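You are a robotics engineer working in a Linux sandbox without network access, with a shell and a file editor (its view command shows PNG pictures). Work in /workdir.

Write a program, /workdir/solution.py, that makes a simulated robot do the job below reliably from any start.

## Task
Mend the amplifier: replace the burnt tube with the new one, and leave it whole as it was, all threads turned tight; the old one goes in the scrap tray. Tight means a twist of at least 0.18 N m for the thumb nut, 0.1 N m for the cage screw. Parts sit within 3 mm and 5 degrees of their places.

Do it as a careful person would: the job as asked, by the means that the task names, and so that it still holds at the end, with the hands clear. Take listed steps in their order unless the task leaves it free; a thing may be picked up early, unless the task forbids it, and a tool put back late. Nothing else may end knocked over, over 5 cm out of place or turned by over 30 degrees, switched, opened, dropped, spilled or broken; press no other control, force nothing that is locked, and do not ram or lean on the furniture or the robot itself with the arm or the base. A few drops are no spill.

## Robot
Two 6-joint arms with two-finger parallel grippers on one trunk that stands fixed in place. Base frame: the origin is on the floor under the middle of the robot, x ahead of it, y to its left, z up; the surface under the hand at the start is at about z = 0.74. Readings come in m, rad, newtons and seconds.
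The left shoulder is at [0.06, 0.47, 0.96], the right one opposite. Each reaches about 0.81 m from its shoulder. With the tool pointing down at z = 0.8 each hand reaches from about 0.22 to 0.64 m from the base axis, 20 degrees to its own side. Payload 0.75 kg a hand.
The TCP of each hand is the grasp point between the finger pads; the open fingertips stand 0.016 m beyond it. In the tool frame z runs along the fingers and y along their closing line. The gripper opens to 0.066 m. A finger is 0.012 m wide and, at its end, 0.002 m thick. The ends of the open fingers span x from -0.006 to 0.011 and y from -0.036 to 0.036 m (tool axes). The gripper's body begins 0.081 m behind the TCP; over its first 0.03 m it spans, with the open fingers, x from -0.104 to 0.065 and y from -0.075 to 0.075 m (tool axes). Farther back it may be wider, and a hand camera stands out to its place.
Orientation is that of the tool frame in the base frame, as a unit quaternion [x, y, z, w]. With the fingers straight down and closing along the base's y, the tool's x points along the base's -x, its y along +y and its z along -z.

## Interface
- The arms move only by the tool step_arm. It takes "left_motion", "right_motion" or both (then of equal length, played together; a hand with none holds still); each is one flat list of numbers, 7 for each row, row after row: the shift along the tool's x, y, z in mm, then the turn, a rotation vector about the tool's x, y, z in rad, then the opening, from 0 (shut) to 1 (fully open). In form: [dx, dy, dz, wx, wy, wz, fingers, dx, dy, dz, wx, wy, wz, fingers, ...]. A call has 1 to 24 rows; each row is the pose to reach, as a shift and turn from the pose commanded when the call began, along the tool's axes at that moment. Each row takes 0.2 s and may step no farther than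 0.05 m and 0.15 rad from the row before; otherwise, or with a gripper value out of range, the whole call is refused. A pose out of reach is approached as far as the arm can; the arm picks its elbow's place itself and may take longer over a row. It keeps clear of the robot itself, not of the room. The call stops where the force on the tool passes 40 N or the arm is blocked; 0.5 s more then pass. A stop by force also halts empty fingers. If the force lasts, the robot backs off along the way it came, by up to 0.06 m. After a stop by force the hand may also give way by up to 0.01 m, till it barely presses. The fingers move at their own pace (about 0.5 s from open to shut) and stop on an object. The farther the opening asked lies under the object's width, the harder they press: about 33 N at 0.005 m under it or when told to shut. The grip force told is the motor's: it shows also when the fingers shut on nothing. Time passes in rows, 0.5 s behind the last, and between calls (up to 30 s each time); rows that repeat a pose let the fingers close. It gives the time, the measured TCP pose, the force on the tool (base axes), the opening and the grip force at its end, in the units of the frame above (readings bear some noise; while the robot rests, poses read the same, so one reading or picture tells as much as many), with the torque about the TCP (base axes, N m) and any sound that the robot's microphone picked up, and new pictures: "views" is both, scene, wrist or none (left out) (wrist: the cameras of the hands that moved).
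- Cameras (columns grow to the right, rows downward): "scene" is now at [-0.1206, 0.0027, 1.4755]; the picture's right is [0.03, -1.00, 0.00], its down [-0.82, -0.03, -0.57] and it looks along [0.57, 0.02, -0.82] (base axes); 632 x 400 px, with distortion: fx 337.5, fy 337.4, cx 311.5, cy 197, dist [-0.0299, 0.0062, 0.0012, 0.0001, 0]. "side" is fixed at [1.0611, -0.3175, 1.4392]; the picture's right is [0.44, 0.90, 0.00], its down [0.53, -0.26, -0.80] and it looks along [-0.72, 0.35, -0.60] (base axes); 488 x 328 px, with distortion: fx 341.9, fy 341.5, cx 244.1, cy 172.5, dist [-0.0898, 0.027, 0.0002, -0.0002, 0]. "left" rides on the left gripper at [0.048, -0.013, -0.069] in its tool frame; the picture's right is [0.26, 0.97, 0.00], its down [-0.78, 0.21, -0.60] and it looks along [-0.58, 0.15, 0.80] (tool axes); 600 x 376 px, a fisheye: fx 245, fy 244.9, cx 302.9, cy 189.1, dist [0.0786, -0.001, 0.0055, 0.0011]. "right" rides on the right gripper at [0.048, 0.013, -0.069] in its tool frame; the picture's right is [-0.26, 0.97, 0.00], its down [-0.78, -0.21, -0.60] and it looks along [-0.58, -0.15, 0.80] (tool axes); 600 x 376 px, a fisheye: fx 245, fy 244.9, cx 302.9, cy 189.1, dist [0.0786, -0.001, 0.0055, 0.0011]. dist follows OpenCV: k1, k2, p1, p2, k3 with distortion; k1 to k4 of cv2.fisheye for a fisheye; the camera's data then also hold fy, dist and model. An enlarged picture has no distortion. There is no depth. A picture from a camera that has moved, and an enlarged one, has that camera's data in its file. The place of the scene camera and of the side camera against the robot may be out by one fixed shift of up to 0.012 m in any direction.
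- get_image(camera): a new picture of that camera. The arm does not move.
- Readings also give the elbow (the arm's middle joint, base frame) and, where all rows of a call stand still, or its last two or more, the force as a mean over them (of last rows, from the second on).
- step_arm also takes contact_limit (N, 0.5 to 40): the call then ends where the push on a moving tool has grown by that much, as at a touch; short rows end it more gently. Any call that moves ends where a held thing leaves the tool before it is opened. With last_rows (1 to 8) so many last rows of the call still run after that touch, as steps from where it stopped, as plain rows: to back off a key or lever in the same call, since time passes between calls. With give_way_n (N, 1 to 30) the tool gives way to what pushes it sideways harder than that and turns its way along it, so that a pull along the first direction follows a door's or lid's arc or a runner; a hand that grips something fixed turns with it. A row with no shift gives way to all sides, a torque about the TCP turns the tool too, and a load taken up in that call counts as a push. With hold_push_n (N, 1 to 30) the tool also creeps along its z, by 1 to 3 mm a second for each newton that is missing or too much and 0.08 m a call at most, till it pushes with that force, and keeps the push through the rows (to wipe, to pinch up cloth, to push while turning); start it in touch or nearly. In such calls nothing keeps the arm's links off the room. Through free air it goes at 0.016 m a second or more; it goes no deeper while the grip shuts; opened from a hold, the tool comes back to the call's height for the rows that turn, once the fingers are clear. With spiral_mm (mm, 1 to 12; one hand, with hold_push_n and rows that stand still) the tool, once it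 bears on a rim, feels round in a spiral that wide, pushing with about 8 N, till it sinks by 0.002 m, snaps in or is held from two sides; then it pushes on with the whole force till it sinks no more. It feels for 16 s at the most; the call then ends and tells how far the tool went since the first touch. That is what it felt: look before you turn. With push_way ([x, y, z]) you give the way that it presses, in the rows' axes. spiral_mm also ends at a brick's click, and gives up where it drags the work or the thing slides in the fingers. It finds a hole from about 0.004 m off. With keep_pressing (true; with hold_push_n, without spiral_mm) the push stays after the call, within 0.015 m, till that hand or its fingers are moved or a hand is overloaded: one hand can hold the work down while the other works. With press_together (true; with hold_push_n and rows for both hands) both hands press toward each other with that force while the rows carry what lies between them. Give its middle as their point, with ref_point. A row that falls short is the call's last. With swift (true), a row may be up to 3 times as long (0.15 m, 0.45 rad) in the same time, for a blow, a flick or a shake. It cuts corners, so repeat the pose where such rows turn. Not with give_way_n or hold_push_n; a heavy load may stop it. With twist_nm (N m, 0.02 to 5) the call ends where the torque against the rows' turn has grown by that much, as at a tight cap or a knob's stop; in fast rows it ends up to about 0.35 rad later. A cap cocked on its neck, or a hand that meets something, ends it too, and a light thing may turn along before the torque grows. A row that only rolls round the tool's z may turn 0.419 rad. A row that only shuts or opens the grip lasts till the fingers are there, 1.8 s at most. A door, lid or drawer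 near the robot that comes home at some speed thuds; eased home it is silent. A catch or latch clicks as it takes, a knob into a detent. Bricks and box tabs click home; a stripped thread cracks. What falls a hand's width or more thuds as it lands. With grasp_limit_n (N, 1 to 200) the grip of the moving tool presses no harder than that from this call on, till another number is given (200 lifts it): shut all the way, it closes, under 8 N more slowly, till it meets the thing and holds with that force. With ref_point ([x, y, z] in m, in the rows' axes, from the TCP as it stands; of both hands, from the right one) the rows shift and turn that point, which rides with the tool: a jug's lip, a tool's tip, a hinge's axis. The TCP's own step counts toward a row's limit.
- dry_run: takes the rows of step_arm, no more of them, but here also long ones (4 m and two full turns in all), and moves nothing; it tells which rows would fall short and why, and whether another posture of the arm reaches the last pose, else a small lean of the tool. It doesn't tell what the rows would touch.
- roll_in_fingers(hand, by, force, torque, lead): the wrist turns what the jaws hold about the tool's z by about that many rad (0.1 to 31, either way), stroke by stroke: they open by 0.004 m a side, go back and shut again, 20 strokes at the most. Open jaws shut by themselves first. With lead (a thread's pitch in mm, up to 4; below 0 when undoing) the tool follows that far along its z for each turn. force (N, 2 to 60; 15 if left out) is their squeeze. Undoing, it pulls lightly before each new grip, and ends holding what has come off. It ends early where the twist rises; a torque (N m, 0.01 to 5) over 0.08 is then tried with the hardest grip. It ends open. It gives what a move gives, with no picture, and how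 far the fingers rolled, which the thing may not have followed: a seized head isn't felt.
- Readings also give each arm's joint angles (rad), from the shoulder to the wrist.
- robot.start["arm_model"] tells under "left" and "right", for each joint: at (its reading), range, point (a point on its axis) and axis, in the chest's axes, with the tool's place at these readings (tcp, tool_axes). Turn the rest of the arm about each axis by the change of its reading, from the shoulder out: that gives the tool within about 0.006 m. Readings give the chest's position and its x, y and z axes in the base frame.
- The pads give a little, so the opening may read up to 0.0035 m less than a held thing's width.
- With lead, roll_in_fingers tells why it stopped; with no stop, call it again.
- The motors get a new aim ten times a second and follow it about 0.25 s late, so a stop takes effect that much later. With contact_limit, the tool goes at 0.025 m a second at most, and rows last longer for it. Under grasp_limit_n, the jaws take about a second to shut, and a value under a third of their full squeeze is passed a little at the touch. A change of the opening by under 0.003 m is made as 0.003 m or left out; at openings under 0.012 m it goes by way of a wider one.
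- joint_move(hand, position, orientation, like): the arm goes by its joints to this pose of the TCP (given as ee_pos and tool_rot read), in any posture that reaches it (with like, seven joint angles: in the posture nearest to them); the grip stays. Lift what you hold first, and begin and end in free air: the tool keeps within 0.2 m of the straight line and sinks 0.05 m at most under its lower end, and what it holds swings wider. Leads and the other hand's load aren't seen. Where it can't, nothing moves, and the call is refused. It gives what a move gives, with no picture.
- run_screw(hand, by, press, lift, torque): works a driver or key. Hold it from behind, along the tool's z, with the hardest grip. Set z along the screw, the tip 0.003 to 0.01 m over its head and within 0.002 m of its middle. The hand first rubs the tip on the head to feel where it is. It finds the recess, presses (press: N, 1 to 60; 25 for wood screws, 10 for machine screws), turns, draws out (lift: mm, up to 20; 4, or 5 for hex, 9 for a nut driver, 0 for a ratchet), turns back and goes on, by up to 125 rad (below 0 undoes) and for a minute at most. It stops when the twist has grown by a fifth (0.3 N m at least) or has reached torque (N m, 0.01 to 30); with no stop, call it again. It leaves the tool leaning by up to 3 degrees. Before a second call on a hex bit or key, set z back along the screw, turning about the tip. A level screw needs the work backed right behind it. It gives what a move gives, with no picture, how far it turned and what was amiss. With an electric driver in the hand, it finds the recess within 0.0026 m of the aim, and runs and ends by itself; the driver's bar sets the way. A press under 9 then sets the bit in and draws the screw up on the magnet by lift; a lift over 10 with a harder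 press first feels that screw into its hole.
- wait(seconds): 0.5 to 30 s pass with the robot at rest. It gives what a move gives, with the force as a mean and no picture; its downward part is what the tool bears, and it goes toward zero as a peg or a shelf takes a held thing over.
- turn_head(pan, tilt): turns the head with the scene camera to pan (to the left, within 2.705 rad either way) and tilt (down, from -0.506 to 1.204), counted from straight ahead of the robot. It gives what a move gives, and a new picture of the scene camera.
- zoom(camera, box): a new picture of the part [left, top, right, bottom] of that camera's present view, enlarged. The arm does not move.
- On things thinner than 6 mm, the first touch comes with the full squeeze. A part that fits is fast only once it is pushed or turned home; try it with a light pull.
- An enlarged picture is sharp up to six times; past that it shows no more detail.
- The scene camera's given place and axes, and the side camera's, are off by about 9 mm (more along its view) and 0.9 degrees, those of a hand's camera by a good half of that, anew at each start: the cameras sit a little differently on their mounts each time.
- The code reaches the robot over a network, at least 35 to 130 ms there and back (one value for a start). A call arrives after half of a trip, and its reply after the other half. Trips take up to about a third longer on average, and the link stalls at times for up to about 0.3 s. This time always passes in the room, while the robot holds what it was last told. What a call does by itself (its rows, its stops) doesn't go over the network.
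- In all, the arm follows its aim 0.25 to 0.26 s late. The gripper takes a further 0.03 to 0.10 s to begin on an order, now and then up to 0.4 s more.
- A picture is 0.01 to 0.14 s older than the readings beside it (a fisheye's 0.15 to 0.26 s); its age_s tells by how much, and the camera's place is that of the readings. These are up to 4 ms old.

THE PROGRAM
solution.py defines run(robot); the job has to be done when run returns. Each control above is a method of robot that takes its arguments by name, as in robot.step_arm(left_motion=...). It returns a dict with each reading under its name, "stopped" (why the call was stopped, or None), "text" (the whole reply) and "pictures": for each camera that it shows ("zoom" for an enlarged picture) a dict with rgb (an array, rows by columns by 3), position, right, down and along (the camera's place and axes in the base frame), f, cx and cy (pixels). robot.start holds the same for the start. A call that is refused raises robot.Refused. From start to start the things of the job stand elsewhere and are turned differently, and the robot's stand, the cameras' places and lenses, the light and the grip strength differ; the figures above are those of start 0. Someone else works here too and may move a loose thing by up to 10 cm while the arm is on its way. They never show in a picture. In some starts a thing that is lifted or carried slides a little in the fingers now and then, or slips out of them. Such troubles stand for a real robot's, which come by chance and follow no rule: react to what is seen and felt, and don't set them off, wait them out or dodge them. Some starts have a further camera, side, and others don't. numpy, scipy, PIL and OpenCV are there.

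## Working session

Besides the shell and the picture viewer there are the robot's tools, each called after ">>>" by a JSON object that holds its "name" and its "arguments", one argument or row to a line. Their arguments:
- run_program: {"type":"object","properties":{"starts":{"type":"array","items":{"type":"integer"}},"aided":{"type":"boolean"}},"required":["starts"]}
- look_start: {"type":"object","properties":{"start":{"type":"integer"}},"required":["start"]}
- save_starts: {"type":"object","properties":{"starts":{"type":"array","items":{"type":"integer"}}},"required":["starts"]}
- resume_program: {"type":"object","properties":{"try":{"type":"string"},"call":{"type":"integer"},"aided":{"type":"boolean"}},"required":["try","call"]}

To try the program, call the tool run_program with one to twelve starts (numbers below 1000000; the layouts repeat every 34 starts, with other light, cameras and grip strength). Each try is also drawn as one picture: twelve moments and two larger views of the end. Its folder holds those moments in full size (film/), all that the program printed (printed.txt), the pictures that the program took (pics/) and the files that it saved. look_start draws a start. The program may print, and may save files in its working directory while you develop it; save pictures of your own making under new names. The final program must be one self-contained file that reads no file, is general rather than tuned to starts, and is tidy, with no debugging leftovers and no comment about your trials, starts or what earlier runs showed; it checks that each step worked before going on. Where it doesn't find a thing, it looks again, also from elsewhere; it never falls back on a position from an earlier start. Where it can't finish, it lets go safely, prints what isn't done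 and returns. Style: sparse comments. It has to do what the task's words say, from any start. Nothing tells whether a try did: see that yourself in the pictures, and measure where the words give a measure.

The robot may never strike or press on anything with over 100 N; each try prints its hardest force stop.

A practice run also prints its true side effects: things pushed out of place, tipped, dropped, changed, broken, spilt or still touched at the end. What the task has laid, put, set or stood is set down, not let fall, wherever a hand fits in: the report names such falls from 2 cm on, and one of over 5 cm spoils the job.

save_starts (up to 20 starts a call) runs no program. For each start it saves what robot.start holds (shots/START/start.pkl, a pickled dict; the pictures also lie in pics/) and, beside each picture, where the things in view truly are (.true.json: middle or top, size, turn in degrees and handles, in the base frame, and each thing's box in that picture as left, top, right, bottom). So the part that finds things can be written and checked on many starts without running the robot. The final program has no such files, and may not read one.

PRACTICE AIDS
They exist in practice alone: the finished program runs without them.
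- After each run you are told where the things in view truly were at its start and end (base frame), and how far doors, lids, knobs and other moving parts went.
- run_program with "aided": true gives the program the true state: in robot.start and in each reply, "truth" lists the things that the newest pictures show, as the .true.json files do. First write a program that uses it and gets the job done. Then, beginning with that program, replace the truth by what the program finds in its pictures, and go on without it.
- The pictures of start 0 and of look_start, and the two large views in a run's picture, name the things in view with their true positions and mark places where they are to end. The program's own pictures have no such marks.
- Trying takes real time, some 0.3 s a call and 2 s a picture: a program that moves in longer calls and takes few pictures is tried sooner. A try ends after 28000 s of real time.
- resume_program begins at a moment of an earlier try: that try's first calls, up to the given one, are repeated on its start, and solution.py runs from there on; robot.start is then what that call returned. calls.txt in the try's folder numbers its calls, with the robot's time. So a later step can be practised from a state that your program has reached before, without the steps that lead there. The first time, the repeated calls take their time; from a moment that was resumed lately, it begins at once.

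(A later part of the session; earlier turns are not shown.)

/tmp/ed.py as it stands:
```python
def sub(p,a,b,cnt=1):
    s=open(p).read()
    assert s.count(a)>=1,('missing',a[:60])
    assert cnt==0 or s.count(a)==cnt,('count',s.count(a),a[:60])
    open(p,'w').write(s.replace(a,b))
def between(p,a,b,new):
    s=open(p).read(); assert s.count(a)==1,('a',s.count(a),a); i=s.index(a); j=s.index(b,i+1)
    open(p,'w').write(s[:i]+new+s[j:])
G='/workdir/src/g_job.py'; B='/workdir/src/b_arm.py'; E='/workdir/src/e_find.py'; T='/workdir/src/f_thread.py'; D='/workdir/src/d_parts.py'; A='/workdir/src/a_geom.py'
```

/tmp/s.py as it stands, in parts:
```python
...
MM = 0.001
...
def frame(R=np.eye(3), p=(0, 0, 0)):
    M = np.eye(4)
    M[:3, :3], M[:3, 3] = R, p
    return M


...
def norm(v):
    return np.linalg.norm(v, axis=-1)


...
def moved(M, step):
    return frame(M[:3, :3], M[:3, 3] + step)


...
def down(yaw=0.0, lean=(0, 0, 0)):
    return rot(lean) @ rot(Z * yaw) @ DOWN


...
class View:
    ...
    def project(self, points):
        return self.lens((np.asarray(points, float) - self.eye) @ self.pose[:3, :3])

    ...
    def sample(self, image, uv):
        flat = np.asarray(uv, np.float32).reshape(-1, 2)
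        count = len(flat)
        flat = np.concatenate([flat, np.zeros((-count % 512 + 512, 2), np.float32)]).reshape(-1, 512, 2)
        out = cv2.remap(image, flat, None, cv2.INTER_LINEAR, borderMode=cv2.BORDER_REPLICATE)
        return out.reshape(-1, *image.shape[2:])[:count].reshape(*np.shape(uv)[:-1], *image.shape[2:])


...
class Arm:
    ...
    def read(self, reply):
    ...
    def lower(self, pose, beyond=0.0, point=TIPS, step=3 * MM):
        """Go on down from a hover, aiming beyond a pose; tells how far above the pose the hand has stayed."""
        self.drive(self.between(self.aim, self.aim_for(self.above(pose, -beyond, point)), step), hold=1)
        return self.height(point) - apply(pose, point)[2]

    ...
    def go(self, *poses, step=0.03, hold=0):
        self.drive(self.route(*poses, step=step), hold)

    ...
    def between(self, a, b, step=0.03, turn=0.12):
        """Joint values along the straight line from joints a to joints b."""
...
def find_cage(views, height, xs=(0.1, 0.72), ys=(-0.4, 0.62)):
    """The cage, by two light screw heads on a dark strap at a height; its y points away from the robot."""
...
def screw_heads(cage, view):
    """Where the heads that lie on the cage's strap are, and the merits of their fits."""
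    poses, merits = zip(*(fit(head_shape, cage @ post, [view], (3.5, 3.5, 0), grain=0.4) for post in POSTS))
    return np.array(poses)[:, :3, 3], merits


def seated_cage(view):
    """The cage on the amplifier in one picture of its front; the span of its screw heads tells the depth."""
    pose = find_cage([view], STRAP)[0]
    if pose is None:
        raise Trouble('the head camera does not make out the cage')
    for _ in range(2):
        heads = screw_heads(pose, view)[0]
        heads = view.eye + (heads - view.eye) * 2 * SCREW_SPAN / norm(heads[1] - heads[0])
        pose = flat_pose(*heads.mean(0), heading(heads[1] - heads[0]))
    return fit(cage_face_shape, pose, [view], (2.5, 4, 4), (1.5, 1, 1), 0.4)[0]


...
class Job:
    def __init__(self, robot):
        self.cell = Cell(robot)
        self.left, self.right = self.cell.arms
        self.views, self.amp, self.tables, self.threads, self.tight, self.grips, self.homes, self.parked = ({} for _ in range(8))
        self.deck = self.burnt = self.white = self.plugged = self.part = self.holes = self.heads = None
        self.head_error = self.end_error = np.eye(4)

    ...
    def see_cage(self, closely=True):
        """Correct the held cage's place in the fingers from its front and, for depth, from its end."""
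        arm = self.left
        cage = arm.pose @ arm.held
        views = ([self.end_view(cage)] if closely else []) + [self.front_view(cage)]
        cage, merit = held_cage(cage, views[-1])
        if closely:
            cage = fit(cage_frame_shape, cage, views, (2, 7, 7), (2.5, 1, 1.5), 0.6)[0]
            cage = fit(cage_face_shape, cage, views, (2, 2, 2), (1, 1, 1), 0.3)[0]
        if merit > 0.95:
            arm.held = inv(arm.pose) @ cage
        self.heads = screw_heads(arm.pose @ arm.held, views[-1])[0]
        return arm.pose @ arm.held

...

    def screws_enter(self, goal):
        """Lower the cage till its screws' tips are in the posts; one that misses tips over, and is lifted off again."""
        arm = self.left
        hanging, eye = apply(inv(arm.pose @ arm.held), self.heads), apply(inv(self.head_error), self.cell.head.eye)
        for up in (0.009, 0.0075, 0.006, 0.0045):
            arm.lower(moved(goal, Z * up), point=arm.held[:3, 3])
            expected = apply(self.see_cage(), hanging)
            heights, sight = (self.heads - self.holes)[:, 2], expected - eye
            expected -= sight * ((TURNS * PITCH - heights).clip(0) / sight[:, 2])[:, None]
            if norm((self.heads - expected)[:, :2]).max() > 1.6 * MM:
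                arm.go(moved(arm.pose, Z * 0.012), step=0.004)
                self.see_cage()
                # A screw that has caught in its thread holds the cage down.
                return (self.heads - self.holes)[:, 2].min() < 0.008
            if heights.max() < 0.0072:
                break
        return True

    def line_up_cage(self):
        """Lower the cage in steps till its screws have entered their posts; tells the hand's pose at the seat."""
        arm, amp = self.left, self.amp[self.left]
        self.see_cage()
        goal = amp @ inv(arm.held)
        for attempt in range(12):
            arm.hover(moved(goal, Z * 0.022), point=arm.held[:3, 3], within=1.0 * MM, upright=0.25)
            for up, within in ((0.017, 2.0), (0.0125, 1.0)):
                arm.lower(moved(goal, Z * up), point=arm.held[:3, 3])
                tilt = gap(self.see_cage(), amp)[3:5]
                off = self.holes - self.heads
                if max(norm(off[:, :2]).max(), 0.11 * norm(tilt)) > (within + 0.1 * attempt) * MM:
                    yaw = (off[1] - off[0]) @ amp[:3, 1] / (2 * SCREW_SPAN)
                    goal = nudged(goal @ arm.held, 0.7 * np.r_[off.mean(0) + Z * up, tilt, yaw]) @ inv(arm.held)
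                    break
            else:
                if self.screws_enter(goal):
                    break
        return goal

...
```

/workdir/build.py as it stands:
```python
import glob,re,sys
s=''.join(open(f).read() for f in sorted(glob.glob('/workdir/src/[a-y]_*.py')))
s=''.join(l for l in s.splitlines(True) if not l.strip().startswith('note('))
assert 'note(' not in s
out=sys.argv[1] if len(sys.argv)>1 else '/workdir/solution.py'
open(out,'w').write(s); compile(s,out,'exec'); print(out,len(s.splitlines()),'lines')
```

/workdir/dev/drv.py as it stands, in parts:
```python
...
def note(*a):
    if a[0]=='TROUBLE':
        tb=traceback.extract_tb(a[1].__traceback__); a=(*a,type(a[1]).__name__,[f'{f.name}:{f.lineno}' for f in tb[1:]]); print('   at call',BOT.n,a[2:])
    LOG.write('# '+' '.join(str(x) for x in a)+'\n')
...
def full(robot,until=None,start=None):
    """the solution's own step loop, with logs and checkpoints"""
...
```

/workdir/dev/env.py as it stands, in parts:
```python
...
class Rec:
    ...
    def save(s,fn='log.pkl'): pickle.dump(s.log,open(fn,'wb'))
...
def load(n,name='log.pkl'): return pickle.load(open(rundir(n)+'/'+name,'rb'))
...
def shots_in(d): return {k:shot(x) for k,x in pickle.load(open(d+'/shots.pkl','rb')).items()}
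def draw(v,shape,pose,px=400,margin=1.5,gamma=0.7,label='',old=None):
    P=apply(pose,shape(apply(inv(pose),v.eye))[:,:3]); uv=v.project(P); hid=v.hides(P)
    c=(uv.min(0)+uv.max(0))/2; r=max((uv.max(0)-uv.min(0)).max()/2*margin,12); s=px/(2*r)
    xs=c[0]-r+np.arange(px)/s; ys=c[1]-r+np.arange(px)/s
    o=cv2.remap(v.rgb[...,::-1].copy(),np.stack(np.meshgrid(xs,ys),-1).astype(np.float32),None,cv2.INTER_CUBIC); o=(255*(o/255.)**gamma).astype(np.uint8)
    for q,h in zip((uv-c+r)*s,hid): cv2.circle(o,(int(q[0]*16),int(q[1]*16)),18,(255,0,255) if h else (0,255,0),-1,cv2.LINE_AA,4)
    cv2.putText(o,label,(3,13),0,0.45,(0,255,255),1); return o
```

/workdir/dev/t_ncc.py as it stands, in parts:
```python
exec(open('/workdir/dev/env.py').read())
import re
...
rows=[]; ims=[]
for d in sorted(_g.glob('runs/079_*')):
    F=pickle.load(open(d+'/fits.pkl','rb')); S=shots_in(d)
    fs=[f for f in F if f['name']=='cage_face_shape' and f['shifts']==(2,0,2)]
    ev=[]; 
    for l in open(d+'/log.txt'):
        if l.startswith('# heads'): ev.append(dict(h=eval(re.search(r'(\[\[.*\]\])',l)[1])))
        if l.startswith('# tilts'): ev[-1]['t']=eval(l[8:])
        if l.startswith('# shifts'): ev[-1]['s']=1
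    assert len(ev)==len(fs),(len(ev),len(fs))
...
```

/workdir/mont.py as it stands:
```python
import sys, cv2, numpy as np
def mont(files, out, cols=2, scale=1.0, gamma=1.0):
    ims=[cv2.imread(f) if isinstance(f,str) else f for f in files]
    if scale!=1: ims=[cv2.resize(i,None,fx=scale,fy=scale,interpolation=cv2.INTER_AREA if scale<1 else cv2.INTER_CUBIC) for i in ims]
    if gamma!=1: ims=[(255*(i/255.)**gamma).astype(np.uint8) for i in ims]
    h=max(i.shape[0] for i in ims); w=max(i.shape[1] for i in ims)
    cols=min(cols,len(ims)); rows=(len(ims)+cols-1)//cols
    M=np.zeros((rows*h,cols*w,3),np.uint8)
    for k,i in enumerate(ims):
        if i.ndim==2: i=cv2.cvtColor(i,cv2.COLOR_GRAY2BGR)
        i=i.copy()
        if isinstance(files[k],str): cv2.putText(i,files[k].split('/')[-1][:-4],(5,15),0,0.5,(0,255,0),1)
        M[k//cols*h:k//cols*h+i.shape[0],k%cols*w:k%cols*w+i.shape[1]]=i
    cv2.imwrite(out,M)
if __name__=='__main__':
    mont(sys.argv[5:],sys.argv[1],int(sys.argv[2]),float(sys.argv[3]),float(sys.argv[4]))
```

View /workdir/v/a.png

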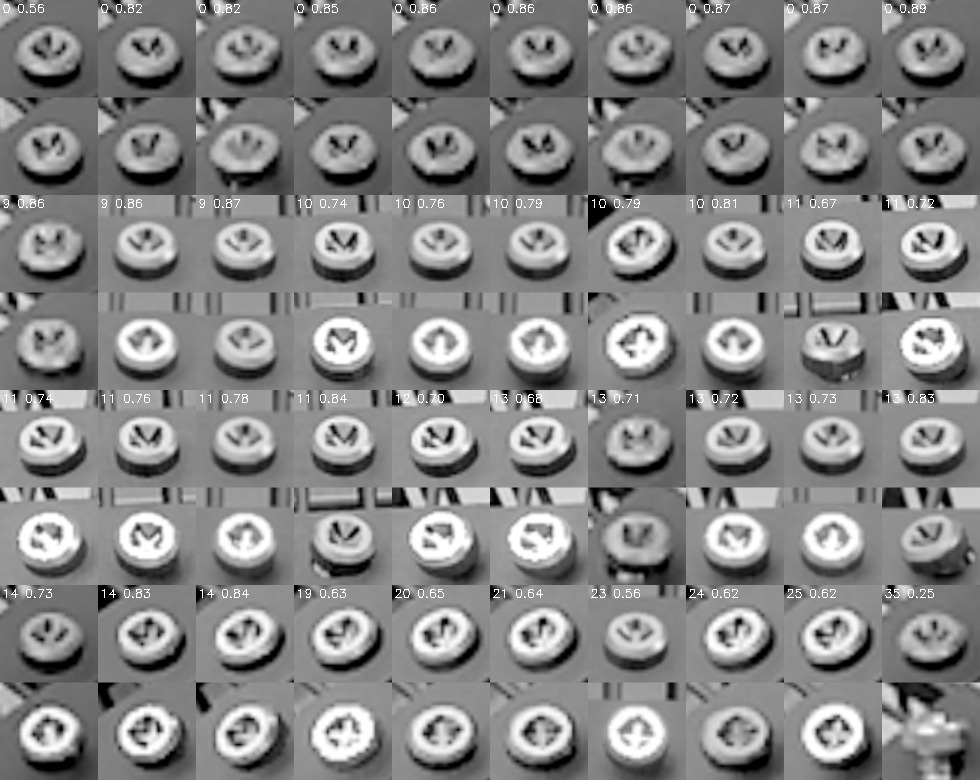

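```bash
cd /workdir && cat > dev/t_ncc2.py <<'EOF'
exec(open('/workdir/dev/env.py').read())
import re
def patch(v,p,r):
    g=np.arange(-r,r+0.1,0.25)*MM; P=p+Z*0.003+g[None,:,None]*X+g[:,None,None]*Y
    return np.log(v.sample(v.grey,v.project(P))+14)
def rings(r0,r1,r):
    g=np.arange(-r,r+0.1,0.25); d=np.hypot(*np.meshgrid(g,g)); return ((d>r0)&(d<r1)).astype(np.float32)
rows=[]
for d in sorted(_g.glob('runs/079_*')):
    F=pickle.load(open(d+'/fits.pkl','rb')); S=shots_in(d)
    fs=[f for f in F if f['name']=='cage_face_shape' and f['shifts']==(2,0,2)]
    ev=[]; 
    for l in open(d+'/log.txt'):
        if l.startswith('# heads'): ev.append(dict(h=eval(re.search(r'(\[\[.*\]\])',l)[1])))
        if l.startswith('# tilts'): ev[-1]['t']=eval(l[8:])
        if l.startswith('# shifts'): ev[-1]['s']=1
    for e,f in zip(ev,fs):
        v=S[f['views'][0]]; heads=screw_heads(f['pose'],v)[0]
        if 't' not in e: ref=[patch(v,p,7) for p in heads]; h0=e['h']
        elif 's' in e and len(e['t'])==2:
            for k in (0,1):
                now=patch(v,heads[k],10); out=[]
                for r0,r1 in ((3.2,6.9),(3.2,5.5),(0,6.9)):
                    m=rings(r0,r1,7); out.append(1-cv2.matchTemplate(now,ref[k],cv2.TM_CCOEFF_NORMED,mask=m).max())
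                    out.append(np.sqrt(cv2.matchTemplate(now,ref[k],cv2.TM_SQDIFF,mask=m).min().clip(0)/m.sum()))
                M,q=fit(screw_shape,frame(p=heads[k]),[v],(1.5,1.5,0),(20,20,0),0.25); out.append(np.degrees(np.arccos(M[2,2]))/100)
                rows.append((e['t'][k],e['h'][k][2],*out))
rows=np.array(rows); np.save('/tmp/rows.npy',rows)
for c in range(2,rows.shape[1]):
    print(c,*[f"{lo}-{hi}:{np.percentile(rows[(rows[:,0]>=lo)&(rows[:,0]<=hi),c],[0,20,50,90,97]).round(2)}" for lo,hi in ((0,2),(7,9),(10,40))])
EOF
python dev/t_ncc2.py
```

```text
2 0-2:[0.01 0.02 0.03 0.07 0.08] 7-9:[0.06 0.09 0.1  0.11 0.16] 10-40:[0.11 0.14 0.17 0.2  0.29]
3 0-2:[0.06 0.09 0.11 0.15 0.17] 7-9:[0.14 0.23 0.26 0.31 0.31] 10-40:[0.22 0.29 0.35 0.42 0.45]
4 0-2:[0.02 0.04 0.06 0.13 0.16] 7-9:[0.11 0.13 0.14 0.18 0.27] 10-40:[0.16 0.18 0.24 0.36 0.45]
5 0-2:[0.06 0.08 0.1  0.14 0.15] 7-9:[0.12 0.26 0.29 0.32 0.33] 10-40:[0.13 0.32 0.36 0.42 0.46]
6 0-2:[0.01 0.03 0.05 0.11 0.12] 7-9:[0.1  0.12 0.15 0.16 0.21] 10-40:[0.14 0.18 0.24 0.27 0.4 ]
7 0-2:[0.07 0.1  0.15 0.19 0.2 ] 7-9:[0.17 0.25 0.3  0.36 0.37] 10-40:[0.24 0.34 0.4  0.46 0.5 ]
8 0-2:[0.02 0.04 0.07 0.12 0.15] 7-9:[0.02 0.08 0.13 0.15 0.18] 10-40:[0.05 0.09 0.16 0.19 0.24]
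```

```bash
cd /workdir && cat > dev/t_sh2.py <<'EOF'
import sys,re,glob,numpy as np,cv2
im=np.full((500,1000,3),255,np.uint8)
for k in (0,1):
    for r in (1,2,3): cv2.circle(im,(250+500*k,250),60*r,(200,200,200),1)
for d,col in zip(sorted(glob.glob('/workdir/runs/079_*')),[(0,0,0)]*4):
    yaw=np.radians(-45 if d[-3:] in('201','310') else -90); R=np.array([[np.cos(yaw),-np.sin(yaw)],[np.sin(yaw),np.cos(yaw)]])
    for l in open(d+'/log.txt'):
        if '===== off' in l: o=np.array(eval(l.strip()[11:])); rec=[]
        if l.startswith('# heads'): last=np.array(eval(re.search(r'(\[\[.*\]\])',l)[1]))
        if l.startswith('# tilts'): t=eval(l[8:])
        if l.startswith('# shifts'):
            s=np.array([float(x) for x in re.findall(r'-?\d+\.\d*',l)]).reshape(2,2)@R; rec.append((last[:,:2]+o-s,last[:,2],t))
        if l.startswith('# entered'):
            for k in (0,1):
                r=[x for x in rec if x[1][k]<9.6 and len(x[2])==2]
                if not r: continue
                p=r[0][0][k]; lean=r[-1][2][k]>=5
                cv2.putText(im,d[-2:],(int(240+500*k+60*p[0]),int(255-60*p[1])),0,0.45,(0,0,255) if lean else (0,140,0),1)
cv2.imwrite('v/a.png',im)
EOF
rm -f v/a.png; python dev/t_sh2.py
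```

```text
(no output)
```

View /workdir/v/a.png

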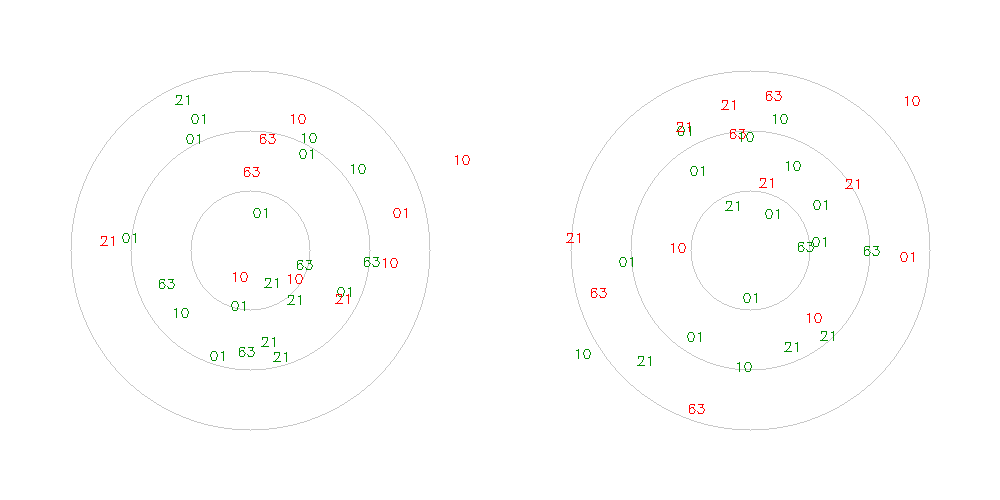

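```bash
cd /workdir && python - <<'EOF'
exec(open('/tmp/ed.py').read())
sub(E,"def seated_cage(view):",'''def tipped(before, after):
    """Whether a screw's head looks changed between two pairs of view and place; its recess, which spins, is left out."""
    grid = np.stack(np.meshgrid(*[np.arange(-10, 10.1, 0.25)] * 2, 3), -1)[:, :, 0] * MM
    old, new = (np.log(view.sample(view.grey, view.project(head + grid)) + 14) for view, head in (before, after))
    rim = np.float32(np.abs(norm(grid[..., :2]) - 5.05 * MM) < 1.85 * MM)
    return cv2.matchTemplate(new, old[12:-12, 12:-12], cv2.TM_CCOEFF_NORMED, mask=rim[12:-12, 12:-12].copy()).max() < 0.9


def seated_cage(view):''')
sub(G,"""        self.heads = screw_heads(arm.pose @ arm.held, views[-1])[0]
""","""        self.front, self.heads = views[-1], screw_heads(arm.pose @ arm.held, views[-1])[0]
""")
sub(G,"self.holes = self.heads = None","self.holes = self.heads = self.front = None")
between(G,"    def screws_enter(self","    def line_up_cage(self",'''    def screws_enter(self, goal):
        """Lower the cage till its screws' tips are in the posts; if one misses and tips over, lift it off again."""
        arm, hanging = self.left, [(self.front, head) for head in self.heads]
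        for up in (0.009, 0.0075, 0.006, 0.0045, 0.002):
            arm.lower(moved(goal, Z * up), point=arm.held[:3, 3])
            self.see_cage()
            note('tipped', [tipped(before, (self.front, head)) for before, head in zip(hanging, self.heads)])
            if any(tipped(before, (self.front, head)) for before, head in zip(hanging, self.heads)):
                break
            if (self.heads - self.holes)[:, 2].max() < 0.0075:
                return True
        arm.go(moved(arm.pose, Z * 0.012), step=0.004)
        self.see_cage()
        # A screw that has caught in its thread holds the cage down.
        return (self.heads - self.holes)[:, 2].min() < 0.008

''')
EOF
python build.py /tmp/s.py; cat > solution.py <<'EOF'
exec(open('/workdir/dev/drv.py').read())
def run(robot): full(robot)
EOF
python - <<'EOF'
print([(n,n%34) for n in (405,344,351,352,355,360,364,367,371,373)])
EOF
```

```text
/tmp/s.py 2213 lines
[(405, 31), (344, 4), (351, 11), (352, 12), (355, 15), (360, 20), (364, 24), (367, 27), (371, 31), (373, 33)]
```

>>> {"name": "run_program", "arguments": {
  "starts": [405,344,351,352,355,360,364,367,358,373]
}}

```text
start 405: the program ran to its end; ended at 886 s after 507 calls; force stops 7, the hardest at 52 N; side effects: none; picture: runs/080_start405/film.png
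truly, at the start (base frame, m): tube retainer bar middle [0.336, 0.172, 0.879], turned -45.0 degrees; tube cage middle [0.353, 0.155, 0.873], turned -45.0 degrees; rectifier tube middle [0.4, 0.108, 0.838], turned -45.0 degrees; tube middle [0.361, 0.146, 0.842], turned -45.0 degrees; tube middle [0.385, -0.03, 0.755], turned -86.0 degrees; thumb nut middle [0.336, 0.172, 0.893], turned -45.0 degrees; cage screw middle [0.276, 0.231, 0.916], turned -45.0 degrees; burnt tube middle [0.31, 0.197, 0.842], turned -45.0 degrees; scrap top [0.613, -0.096, 0.744], turned 130.0 degrees; tube power amplifier middle [0.378, 0.18, 0.829], turned -45.0 degrees; leaflet middle [0.588, 0.344, 0.873], turned -41.0 degrees; cross screwdriver middle [0.562, 0.045, 0.755], turned 43.0 degrees
truly, at the end (base frame, m): tube retainer bar middle [0.337, 0.172, 0.879], turned -45.0 degrees; tube cage middle [0.353, 0.583, 0.817], turned 67.0 degrees; rectifier tube middle [0.4, 0.108, 0.838], turned -45.0 degrees; tube middle [0.361, 0.146, 0.842], turned -45.0 degrees; tube middle [0.31, 0.197, 0.842], turned -47.0 degrees; thumb nut middle [0.51, 0.63, 0.748], turned 91.0 degrees; cage screw middle [0.311, 0.485, 0.86], turned -157.0 degrees; cage screw middle [0.397, 0.683, 0.86], turned -160.0 degrees; burnt tube middle [0.598, -0.105, 0.76], turned 56.0 degrees; scrap top [0.613, -0.096, 0.744], turned 130.0 degrees; tube power amplifier middle [0.378, 0.18, 0.829], turned -45.0 degrees; leaflet middle [0.632, 0.4, 0.873], turned -61.0 degrees
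take the thumb nut off: stopped in row 9 (left hand): the force on the tool passed its limit at 52 N (the readings are from after the stop)
   at call 225 ('Trouble', ['take_off:222', 'park:193', 'travel:303', 'go:292', 'drive:289'])
take the thumb nut off: stopped in row 8 (left hand): the force on the tool passed its limit at 48 N (the readings are from after the stop)
   at call 233 ('Trouble', ['take_off:222', 'park:193', 'travel:303', 'go:292', 'drive:289'])
put the thumb nut back: stopped in row 11 (left hand): the force on the tool passed its limit at 43 N (the readings are from after the stop)
   at call 443 ('Trouble', ['nut_on:496', 'put_over_stud:324', 'obtain:227', 'fetch:293', 'grasp:169', 'travel:303', 'go:292', 'drive:289'])
put the thumb nut back: stopped in row 11 (left hand): the force on the tool passed its limit at 43 N (the readings are from after the stop)
   at call 458 ('Trouble', ['nut_on:496', 'put_over_stud:324', 'obtain:227', 'fetch:293', 'grasp:169', 'travel:303', 'go:292', 'drive:289'])
put the thumb nut back: stopped in row 11 (left hand): the force on the tool passed its limit at 41 N (the readings are from after the stop)
   at call 473 ('Trouble', ['nut_on:496', 'put_over_stud:324', 'obtain:227', 'fetch:293', 'grasp:169', 'travel:303', 'go:292', 'drive:289'])
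put the thumb nut back: stopped in row 11 (left hand): the force on the tool passed its limit at 50 N (the readings are from after the stop)
   at call 488 ('Trouble', ['nut_on:496', 'put_over_stud:324', 'obtain:227', 'fetch:293', 'grasp:169', 'travel:303', 'go:292', 'drive:289'])
put the thumb nut back: stopped in row 11 (left hand): the force on the tool passed its limit at 41 N (the readings are from after the stop)
   at call 503 ('Trouble', ['nut_on:496', 'put_over_stud:324', 'obtain:227', 'fetch:293', 'grasp:169', 'travel:303', 'go:292', 'drive:289'])
GAVE UP at nuton
['baron@430'] t=886 n=507 real=1019 cpu=46

start 344: the program ran to its end; ended at 1277 s after 734 calls; force stops 0; side effects: none; picture: runs/080_start344/film.png
truly, at the start (base frame, m): tube retainer bar middle [0.336, 0.172, 0.879], turned -45.0 degrees; tube cage middle [0.353, 0.155, 0.873], turned -45.0 degrees; rectifier tube middle [0.4, 0.108, 0.838], turned -45.0 degrees; tube middle [0.361, 0.146, 0.842], turned -45.0 degrees; tube middle [0.339, 0.005, 0.755], turned 88.0 degrees; thumb nut middle [0.336, 0.172, 0.893], turned -45.0 degrees; cage screw middle [0.276, 0.231, 0.916], turned -45.0 degrees; burnt tube middle [0.31, 0.197, 0.842], turned -45.0 degrees; scrap top [0.609, -0.059, 0.744], turned -55.0 degrees; tube power amplifier middle [0.378, 0.18, 0.829], turned -45.0 degrees; cross screwdriver middle [0.525, 0.034, 0.755], turned 48.0 degrees; scrap tray middle [0.609, -0.059, 0.756], turned -55.0 degrees
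truly, at the end (base frame, m): tube retainer bar middle [0.336, 0.172, 0.879], turned -46.0 degrees; tube cage middle [0.353, 0.155, 0.873], turned -45.0 degrees; rectifier tube middle [0.399, 0.108, 0.838], turned -45.0 degrees; tube middle [0.361, 0.146, 0.842], turned -45.0 degrees; tube middle [0.31, 0.197, 0.842], turned -45.0 degrees; thumb nut middle [0.336, 0.172, 0.893], turned 53.0 degrees; cage screw middle [0.276, 0.231, 0.916], turned 69.0 degrees; cage screw middle [0.429, 0.078, 0.916], turned 68.0 degrees; burnt tube middle [0.598, -0.056, 0.76], turned -74.0 degrees; scrap top [0.609, -0.059, 0.744], turned -55.0 degrees; tube power amplifier middle [0.378, 0.18, 0.829], turned -45.0 degrees; leaflet middle [0.656, 0.287, 0.873], turned -37.0 degrees
['d1@732'] t=1277 n=734 real=1546 cpu=45

start 351: the program ran to its end; ended at 1352 s after 713 calls; force stops 0; side effects: none; picture: runs/080_start351/film.png
truly, at the start (base frame, m): tube retainer bar middle [0.409, -0.016, 0.879], turned -90.0 degrees; tube cage middle [0.409, -0.04, 0.873], turned -90.0 degrees; rectifier tube middle [0.409, -0.106, 0.838], turned -90.0 degrees; tube middle [0.409, -0.052, 0.842], turned -90.0 degrees; tube middle [0.284, -0.078, 0.755], turned 104.0 degrees; thumb nut middle [0.409, -0.016, 0.893], turned -90.0 degrees; cage screw middle [0.409, 0.068, 0.916], turned -90.0 degrees; cage screw middle [0.409, -0.148, 0.916], turned -90.0 degrees; burnt tube middle [0.409, 0.02, 0.842], turned -90.0 degrees; scrap top [0.414, -0.411, 0.744], turned -58.0 degrees; cross screwdriver middle [0.46, -0.255, 0.755], turned 0.0 degrees; scrap tray middle [0.414, -0.411, 0.756], turned -58.0 degrees; tube power amplifier middle [0.445, -0.04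, 0.829], turned -90.0 degrees; leaflet middle [0.704, -0.029, 0.873], turned -82.0 degrees
truly, at the end (base frame, m): tube retainer bar middle [0.409, -0.016, 0.879], turned -94.0 degrees; tube cage middle [0.409, -0.04, 0.873], turned -90.0 degrees; rectifier tube middle [0.409, -0.106, 0.838], turned -90.0 degrees; tube middle [0.409, -0.052, 0.842], turned -90.0 degrees; tube middle [0.409, 0.02, 0.842], turned -90.0 degrees; thumb nut middle [0.409, -0.016, 0.893], turned -52.0 degrees; cage screw middle [0.409, 0.068, 0.916], turned 37.0 degrees; cage screw middle [0.409, -0.148, 0.916], turned 45.0 degrees; burnt tube middle [0.408, -0.413, 0.76], turned -165.0 degrees; scrap top [0.412, -0.412, 0.744], turned -58.0 degrees; scrap tray middle [0.412, -0.412, 0.756], turned -58.0 degrees; cross screwdriver middle [0.46, -0.255, 0.755], turned 0.0 degrees
['d1@710'] t=1352 n=713 real=1561 cpu=44

start 352: the program ran to its end; ended at 1485 s after 843 calls; force stops 0; side effects: none; picture: runs/080_start352/film.png
truly, at the start (base frame, m): tube retainer bar middle [0.409, 0.034, 0.879], turned -90.0 degrees; tube cage middle [0.409, 0.01, 0.873], turned -90.0 degrees; rectifier tube middle [0.409, -0.056, 0.838], turned -90.0 degrees; tube middle [0.409, -0.002, 0.842], turned -90.0 degrees; tube middle [0.274, -0.127, 0.755], turned -114.0 degrees; thumb nut middle [0.409, 0.034, 0.893], turned -90.0 degrees; cage screw middle [0.409, 0.118, 0.916], turned -90.0 degrees; cage screw middle [0.409, -0.098, 0.916], turned -90.0 degrees; burnt tube middle [0.409, 0.07, 0.842], turned -90.0 degrees; scrap top [0.507, -0.362, 0.744], turned -111.0 degrees; tube power amplifier middle [0.445, 0.01, 0.829], turned -90.0 degrees; cross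 screwdriver middle [0.464, -0.204, 0.755], turned 10.0 degrees
truly, at the end (base frame, m): tube retainer bar middle [0.409, 0.034, 0.879], turned -90.0 degrees; tube cage middle [0.409, 0.01, 0.873], turned -90.0 degrees; rectifier tube middle [0.409, -0.056, 0.838], turned -90.0 degrees; tube middle [0.409, -0.002, 0.842], turned -90.0 degrees; tube middle [0.409, 0.07, 0.842], turned -93.0 degrees; thumb nut middle [0.409, 0.034, 0.893], turned -51.0 degrees; cage screw middle [0.409, -0.098, 0.916], turned 21.0 degrees; burnt tube middle [0.502, -0.363, 0.76], turned 166.0 degrees; scrap top [0.507, -0.362, 0.744], turned -111.0 degrees; scrap tray middle [0.507, -0.362, 0.756], turned -111.0 degrees; cross screwdriver middle [0.464, -0.204, 0.755], turned 10.0 degrees
take the retainer bar off: something is in the way of the fingers
   at call 287 ('Trouble', ['take_off:221', 'lift:214', 'lift_bar:513', 'grasp:173'])
['d1@841'] t=1485 n=843 real=1675 cpu=46

start 355: the program ran to its end; ended at 1722 s after 945 calls; force stops 1, the hardest at 66 N; side effects: none; picture: runs/080_start355/film.png
truly, at the start (base frame, m): tube retainer bar middle [0.459, 0.134, 0.879], turned -90.0 degrees; tube cage middle [0.459, 0.11, 0.873], turned -90.0 degrees; rectifier tube middle [0.459, 0.044, 0.838], turned -90.0 degrees; tube middle [0.459, 0.098, 0.842], turned -90.0 degrees; tube middle [0.34, -0.2, 0.789], turned -90.0 degrees; thumb nut middle [0.459, 0.134, 0.893], turned -90.0 degrees; cage screw middle [0.459, 0.218, 0.916], turned -90.0 degrees; cage screw middle [0.459, 0.002, 0.916], turned -90.0 degrees; burnt tube middle [0.459, 0.17, 0.842], turned -90.0 degrees; scrap top [0.525, -0.256, 0.744], turned -147.0 degrees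; cross screwdriver middle [0.516, -0.078, 0.755], turned -6.0 degrees; tube power amplifier middle [0.495, 0.11, 0.829], turned -90.0 degrees; scrap tray middle [0.525, -0.256, 0.756], turned -147.0 degrees
truly, at the end (base frame, m): tube retainer bar middle [0.46, 0.134, 0.879], turned -90.0 degrees; tube cage middle [0.459, 0.11, 0.873], turned -90.0 degrees; rectifier tube middle [0.459, 0.044, 0.838], turned -90.0 degrees; tube middle [0.459, 0.098, 0.842], turned -90.0 degrees; tube middle [0.459, 0.17, 0.842], turned -91.0 degrees; thumb nut middle [0.459, 0.134, 0.893], turned -52.0 degrees; cage screw middle [0.459, 0.218, 0.916], turned 30.0 degrees; cage screw middle [0.459, 0.002, 0.916], turned 37.0 degrees; burnt tube middle [0.52, -0.254, 0.76], turned 85.0 degrees; scrap top [0.525, -0.256, 0.744], turned -147.0 degrees; scrap tray middle [0.525, -0.256, 0.756], turned -147.0 degrees; tube power amplifier middle [0.495, 0.11, 0.829], turned -90.0 degrees
['d1@943'] t=1722 n=945 real=1938 cpu=57

start 360: the program ran to its end; ended at 1205 s after 675 calls; force stops 0; side effects: none; picture: runs/080_start360/film.png
truly, at the start (base frame, m): tube retainer bar middle [0.359, 0.084, 0.879], turned -90.0 degrees; tube cage middle [0.359, 0.06, 0.873], turned -90.0 degrees; rectifier tube middle [0.359, -0.006, 0.838], turned -90.0 degrees; tube middle [0.359, 0.048, 0.842], turned -90.0 degrees; tube middle [0.32, -0.17, 0.755], turned 139.0 degrees; thumb nut middle [0.359, 0.084, 0.893], turned -90.0 degrees; cage screw middle [0.359, 0.168, 0.916], turned -90.0 degrees; cage screw middle [0.359, -0.048, 0.916], turned -90.0 degrees; burnt tube middle [0.359, 0.12, 0.842], turned -90.0 degrees; scrap top [0.441, -0.322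, 0.744], turned -108.0 degrees; tube power amplifier middle [0.395, 0.06, 0.829], turned -90.0 degrees; cross screwdriver middle [0.478, -0.132, 0.755], turned 2.0 degrees; scrap tray middle [0.441, -0.322, 0.756], turned -108.0 degrees; leaflet middle [0.708, 0.078, 0.873], turned -89.0 degrees
truly, at the end (base frame, m): tube retainer bar middle [0.359, 0.084, 0.879], turned -90.0 degrees; tube cage middle [0.359, 0.06, 0.873], turned -90.0 degrees; rectifier tube middle [0.359, -0.006, 0.838], turned -90.0 degrees; tube middle [0.359, 0.048, 0.842], turned -90.0 degrees; tube middle [0.359, 0.12, 0.842], turned -90.0 degrees; thumb nut middle [0.359, 0.084, 0.893], turned -14.0 degrees; cage screw middle [0.359, -0.048, 0.916], turned 27.0 degrees; burnt tube middle [0.438, -0.322, 0.76], turned 173.0 degrees; scrap top [0.441, -0.322, 0.744], turned -108.0 degrees; scrap tray middle [0.441, -0.322, 0.756], turned -108.0 degrees; medium diffuser block middle [0.53, -0.585, 0.778], turned 95.0 degrees; cross screwdriver middle [0.478, -0.132, 0.755], turned 2.0 degrees; tube power amplifier middle [0.395, 0.06, 0.829], turned -90.0 degrees
['d1@673'] t=1204 n=675 real=1419 cpu=42

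start 364: the program ran to its end; ended at 1535 s after 832 calls; force stops 0; side effects: none; picture: runs/080_start364/film.png
truly, at the start (base frame, m): tube retainer bar middle [0.359, 0.084, 0.879], turned -90.0 degrees; tube cage middle [0.359, 0.06, 0.873], turned -90.0 degrees; rectifier tube middle [0.359, -0.006, 0.838], turned -90.0 degrees; tube middle [0.359, 0.048, 0.842], turned -90.0 degrees; tube middle [0.326, -0.276, 0.755], turned -23.0 degrees; thumb nut middle [0.359, 0.084, 0.893], turned -90.0 degrees; cage screw middle [0.359, 0.168, 0.916], turned -90.0 degrees; cage screw middle [0.359, -0.048, 0.916], turned -90.0 degrees; burnt tube middle [0.359, 0.12, 0.842], turned -90.0 degrees; scrap top [0.48, -0.324, 0.744], turned -110.0 degrees; tube power amplifier middle [0.395, 0.06, 0.829], turned -90.0 degrees; cross screwdriver middle [0.393, -0.162, 0.755], turned -3.0 degrees; scrap tray middle [0.48, -0.324, 0.756], turned -110.0 degrees; leaflet middle [0.665, 0.001, 0.873], turned -78.0 degrees
truly, at the end (base frame, m): tube retainer bar middle [0.359, 0.083, 0.879], turned -90.0 degrees; tube cage middle [0.359, 0.06, 0.873], turned -90.0 degrees; rectifier tube middle [0.359, -0.006, 0.838], turned -90.0 degrees; tube middle [0.359, 0.048, 0.842], turned -90.0 degrees; tube middle [0.359, 0.12, 0.842], turned -88.0 degrees; thumb nut middle [0.359, 0.084, 0.893], turned -72.0 degrees; cage screw middle [0.359, 0.168, 0.916], turned 56.0 degrees; cage screw middle [0.359, -0.048, 0.916], turned 20.0 degrees; burnt tube middle [0.476, -0.325, 0.76], turned 168.0 degrees; scrap top [0.48, -0.324, 0.744], turned -110.0 degrees; scrap tray middle [0.48, -0.324, 0.756], turned -110.0 degrees; cross screwdriver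 middle [0.393, -0.162, 0.755], turned -3.0 degrees; medium diffuser block middle [0.53, -0.585, 0.778], turned 95.0 degrees; tube power amplifier middle [0.395, 0.06, 0.829], turned -90.0 degrees
['d1@830'] t=1535 n=832 real=1735 cpu=44

start 367: the program ran to its end; ended at 815 s after 466 calls; force stops 0; side effects: none; picture: runs/080_start367/film.png
truly, at the start (base frame, m): tube retainer bar middle [0.359, 0.084, 0.879], turned -90.0 degrees; tube cage middle [0.359, 0.06, 0.873], turned -90.0 degrees; rectifier tube middle [0.359, -0.006, 0.838], turned -90.0 degrees; tube middle [0.359, 0.048, 0.842], turned -90.0 degrees; tube middle [0.226, -0.018, 0.755], turned 40.0 degrees; thumb nut middle [0.359, 0.084, 0.893], turned -90.0 degrees; cage screw middle [0.359, 0.168, 0.916], turned -90.0 degrees; cage screw middle [0.359, -0.048, 0.916], turned -90.0 degrees; burnt tube middle [0.359, 0.12, 0.842], turned -90.0 degrees; scrap top [0.405, -0.283, 0.744], turned 161.0 degrees; tube power amplifier middle [0.395, 0.06, 0.829], turned -90.0 degrees; cross screwdriver middle [0.419, -0.137, 0.755], turned 8.0 degrees; scrap tray middle [0.405, -0.283, 0.756], turned 161.0 degrees
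truly, at the end (base frame, m): tube retainer bar middle [0.479, 0.325, 0.746], turned 0.0 degrees; tube cage middle [0.454, 0.429, 0.817], turned 0.0 degrees; rectifier tube middle [0.359, -0.006, 0.838], turned -90.0 degrees; tube middle [0.359, 0.048, 0.842], turned -90.0 degrees; tube middle [0.359, 0.12, 0.842], turned -91.0 degrees; thumb nut middle [0.26, 0.276, 0.748], turned 34.0 degrees; cage screw middle [0.346, 0.429, 0.86], turned 144.0 degrees; burnt tube middle [0.404, -0.288, 0.759], turned -41.0 degrees; scrap top [0.405, -0.283, 0.744], turned 161.0 degrees; scrap tray middle [0.405, -0.283, 0.756], turned 161.0 degrees; cross screwdriver middle [0.419, -0.137, 0.755], turned 8.0 degrees; medium diffuser block middle [0.53, -0.585, 0.778], turned 95.0 degrees; tube power amplifier middle [0.395, 0.06, 0.829], turned -90.0 degrees
put the retainer bar back: the fingers did not get hold
   at call 419 ('Trouble', ['bar_on:519', 'put_over_stud:324', 'obtain:227', 'fetch:293', 'grasp:179'])
put the retainer bar back: the left hand cannot get there
   at call 437 ('Trouble', ['bar_on:519', 'put_over_stud:324', 'obtain:227', 'fetch:292', 'first_possible:641'])
put the retainer bar back: the left hand cannot get there
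   at call 446 ('Trouble', ['bar_on:519', 'put_over_stud:324', 'obtain:227', 'fetch:292', 'first_possible:641'])
put the retainer bar back: the left hand cannot get there
   at call 455 ('Trouble', ['bar_on:519', 'put_over_stud:324', 'obtain:227', 'fetch:292', 'first_possible:641'])
put the retainer bar back: the left hand cannot get there
   at call 464 ('Trouble', ['bar_on:519', 'put_over_stud:324', 'obtain:227', 'fetch:292', 'first_possible:641'])
GAVE UP at baron
['new@402'] t=815 n=466 real=917 cpu=42

start 358: the program ran to its end; ended at 1626 s after 890 calls; force stops 0; side effects: none; picture: runs/080_start358/film.png
truly, at the start (base frame, m): tube retainer bar middle [0.359, -0.016, 0.879], turned -90.0 degrees; tube cage middle [0.359, -0.04, 0.873], turned -90.0 degrees; rectifier tube middle [0.359, -0.106, 0.838], turned -90.0 degrees; tube middle [0.359, -0.052, 0.842], turned -90.0 degrees; tube middle [0.336, -0.348, 0.755], turned 165.0 degrees; thumb nut middle [0.359, -0.016, 0.893], turned -90.0 degrees; cage screw middle [0.359, 0.068, 0.916], turned -90.0 degrees; cage screw middle [0.359, -0.148, 0.916], turned -90.0 degrees; burnt tube middle [0.359, 0.02, 0.842], turned -90.0 degrees; scrap top [0.47, -0.396, 0.744], turned -77.0 degrees; tube power amplifier middle [0.395, -0.04, 0.829], turned -90.0 degrees; cross screwdriver middle [0.418, -0.268, 0.755], turned -4.0 degrees; scrap tray middle [0.47, -0.396, 0.756], turned -77.0 degrees
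truly, at the end (base frame, m): tube retainer bar middle [0.359, -0.015, 0.879], turned -87.0 degrees; tube cage middle [0.359, -0.04, 0.873], turned -90.0 degrees; rectifier tube middle [0.359, -0.106, 0.838], turned -90.0 degrees; tube middle [0.359, -0.052, 0.842], turned -90.0 degrees; tube middle [0.359, 0.02, 0.843], turned -96.0 degrees; thumb nut middle [0.359, -0.016, 0.893], turned -92.0 degrees; cage screw middle [0.359, -0.148, 0.916], turned 25.0 degrees; burnt tube middle [0.464, -0.394, 0.759], turned 125.0 degrees; scrap top [0.47, -0.396, 0.744], turned -77.0 degrees; cross screwdriver middle [0.418, -0.268, 0.755], turned -4.0 degrees; scrap tray middle [0.47, -0.396, 0.756], turned -77.0 degrees; tube power amplifier middle [0.395, -0.04, 0.829], turned -90.0 degrees
take the cage off: the cage was held down
   at call 250 ('Trouble', ['take_off:221', 'lift:214', 'lift_cage:408'])
['d1@888'] t=1626 n=890 real=1764 cpu=49

start 373: the program ran to its end; ended at 130 s after 79 calls; force stops 0; side effects: none; picture: runs/080_start373/film.png
truly, at the start (base frame, m): tube retainer bar middle [0.409, 0.134, 0.879], turned -90.0 degrees; tube cage middle [0.409, 0.11, 0.873], turned -90.0 degrees; rectifier tube middle [0.409, 0.044, 0.838], turned -90.0 degrees; tube middle [0.409, 0.098, 0.842], turned -90.0 degrees; tube middle [0.348, -0.182, 0.755], turned 125.0 degrees; thumb nut middle [0.409, 0.134, 0.893], turned -90.0 degrees; cage screw middle [0.409, 0.218, 0.916], turned -90.0 degrees; cage screw middle [0.409, 0.002, 0.916], turned -90.0 degrees; burnt tube middle [0.409, 0.17, 0.842], turned -90.0 degrees; scrap top [0.534, -0.267, 0.744], turned -105.0 degrees; tube power amplifier middle [0.445, 0.11, 0.829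], turned -90.0 degrees; cross screwdriver middle [0.443, -0.083, 0.755], turned 6.0 degrees; scrap tray middle [0.534, -0.267, 0.756], turned -105.0 degrees
truly, at the end (base frame, m): tube retainer bar middle [0.409, 0.134, 0.879], turned -90.0 degrees; tube cage middle [0.409, 0.11, 0.873], turned -90.0 degrees; rectifier tube middle [0.409, 0.044, 0.838], turned -90.0 degrees; tube middle [0.409, 0.098, 0.842], turned -90.0 degrees; tube middle [0.348, -0.182, 0.755], turned 125.0 degrees; thumb nut middle [0.409, 0.134, 0.893], turned -90.0 degrees; cage screw middle [0.409, 0.218, 0.916], turned -90.0 degrees; cage screw middle [0.409, 0.002, 0.916], turned -90.0 degrees; burnt tube middle [0.409, 0.17, 0.842], turned -90.0 degrees; scrap top [0.534, -0.267, 0.744], turned -105.0 degrees; scrap tray middle [0.534, -0.267, 0.756], turned -105.0 degrees; tube power amplifier middle [0.445, 0.11, 0.829], turned -90.0 degrees; medium diffuser block middle [0.58, -0.535, 0.778], turned 95.0 degrees; cross screwdriver middle [0.443, -0.083, 0.755], turned 6.0 degrees
find the amplifier: the head camera does not make out the cage
   at call 53 ('Trouble', ['find_amp:77', 'note_seat:375'])
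find the amplifier: the head camera does not make out the cage
   at call 59 ('Trouble', ['find_amp:77', 'note_seat:375'])
find the amplifier: the head camera does not make out the cage
   at call 65 ('Trouble', ['find_amp:77', 'note_seat:375'])
find the amplifier: the head camera does not make out the cage
   at call 71 ('Trouble', ['find_amp:77', 'note_seat:375'])
find the amplifier: the head camera does not make out the cage
   at call 77 ('Trouble', ['find_amp:77', 'note_seat:375'])
GAVE UP at amp
['cal@47'] t=130 n=79 real=160 cpu=26
```

```bash
cd /workdir && grep '^# seat' runs/080_*/log.txt | cut -c10-130 | awk -F: '!s[$1]++' ; cat > dev/t_a.py <<'EOF'
exec(open('/workdir/dev/env.py').read())
d='runs/080_start373'
F=pickle.load(open(d+'/fits.pkl','rb')); S=shots_in(d)
f=next(f for f in F if f['name']=='cage_face_shape' and f['shifts']==(2.5,4,4)); v=S[f['views'][0]]
print(find_cage([v],STRAP))
a=draw(v,cage_face_shape,f['pose'],640,1.2)
f=next(f for f in F if f['name']=='cage_face_shape' and f['shifts']==(2,2,2)); b=draw(S[f['views'][0]],cage_face_shape,f['pose'],640,1.2)
cv2.imwrite('v/a.png',np.hstack([a,b]))
EOF
rm -f v/a.png; python dev/t_a.py
```

```text
start344/log.txt:# seat (0.8435157454676099, 0.8087545798884498) [ 0.7751 18.9324 10.7065  1.5759  5.2032  6.8428]
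start351/log.txt:# seat (0.8324693772527907, 0.8205198562807507) [-6.3112 -7.9068  7.8352 -3.3017 10.7411  0.5452]
start352/log.txt:# seat (0.8251298897796207, 0.8210368454456329) [ -6.9399  -3.2597  17.759    1.0279   5.6961 -23.7746]
start355/log.txt:# seat (0.8095882170730166, 0.8152688327762816) [-26.2759  12.2405   1.4363   8.4457  21.1116  -3.2075]
start358/log.txt:# seat (0.8292970276541181, 0.8219892697201835) [11.004   0.0843  2.656  -0.2113  5.4664 -6.7463]
start360/log.txt:# seat (0.8369581600030264, 0.8317670772473017) [-8.9192  0.8077 20.5674  4.8591 -0.6516 -6.1889]
start364/log.txt:# seat (0.8259215752283732, 0.8264992965592278) [-1.4175 -3.477  10.4248 -5.8131  1.7664  5.6643]
start367/log.txt:# seat (0.821844627459844, 0.840521729654736) [ 3.7542 13.0128  8.9884 -0.8364  4.1491 18.6561]
start373/log.txt:# seat (0.2359502412346994, 0.7843507988822201) [ 24.1431  -4.5324  -6.34   -11.2966  17.2502  12.6836]
start405/log.txt:# seat (0.8427880009015402, 0.8019431713554594) [20.5601  6.611  -8.7209  3.7915 -4.0836 -4.6253]
(array([[ 0.0088,  1.    ,  0.    ,  0.433 ],
       [-1.    ,  0.0088,  0.    ,  0.111 ],
       [ 0.    ,  0.    ,  1.    ,  0.92  ],
       [ 0.    ,  0.    ,  0.    ,  1.    ]]), np.float64(0.09653156373168166))
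```

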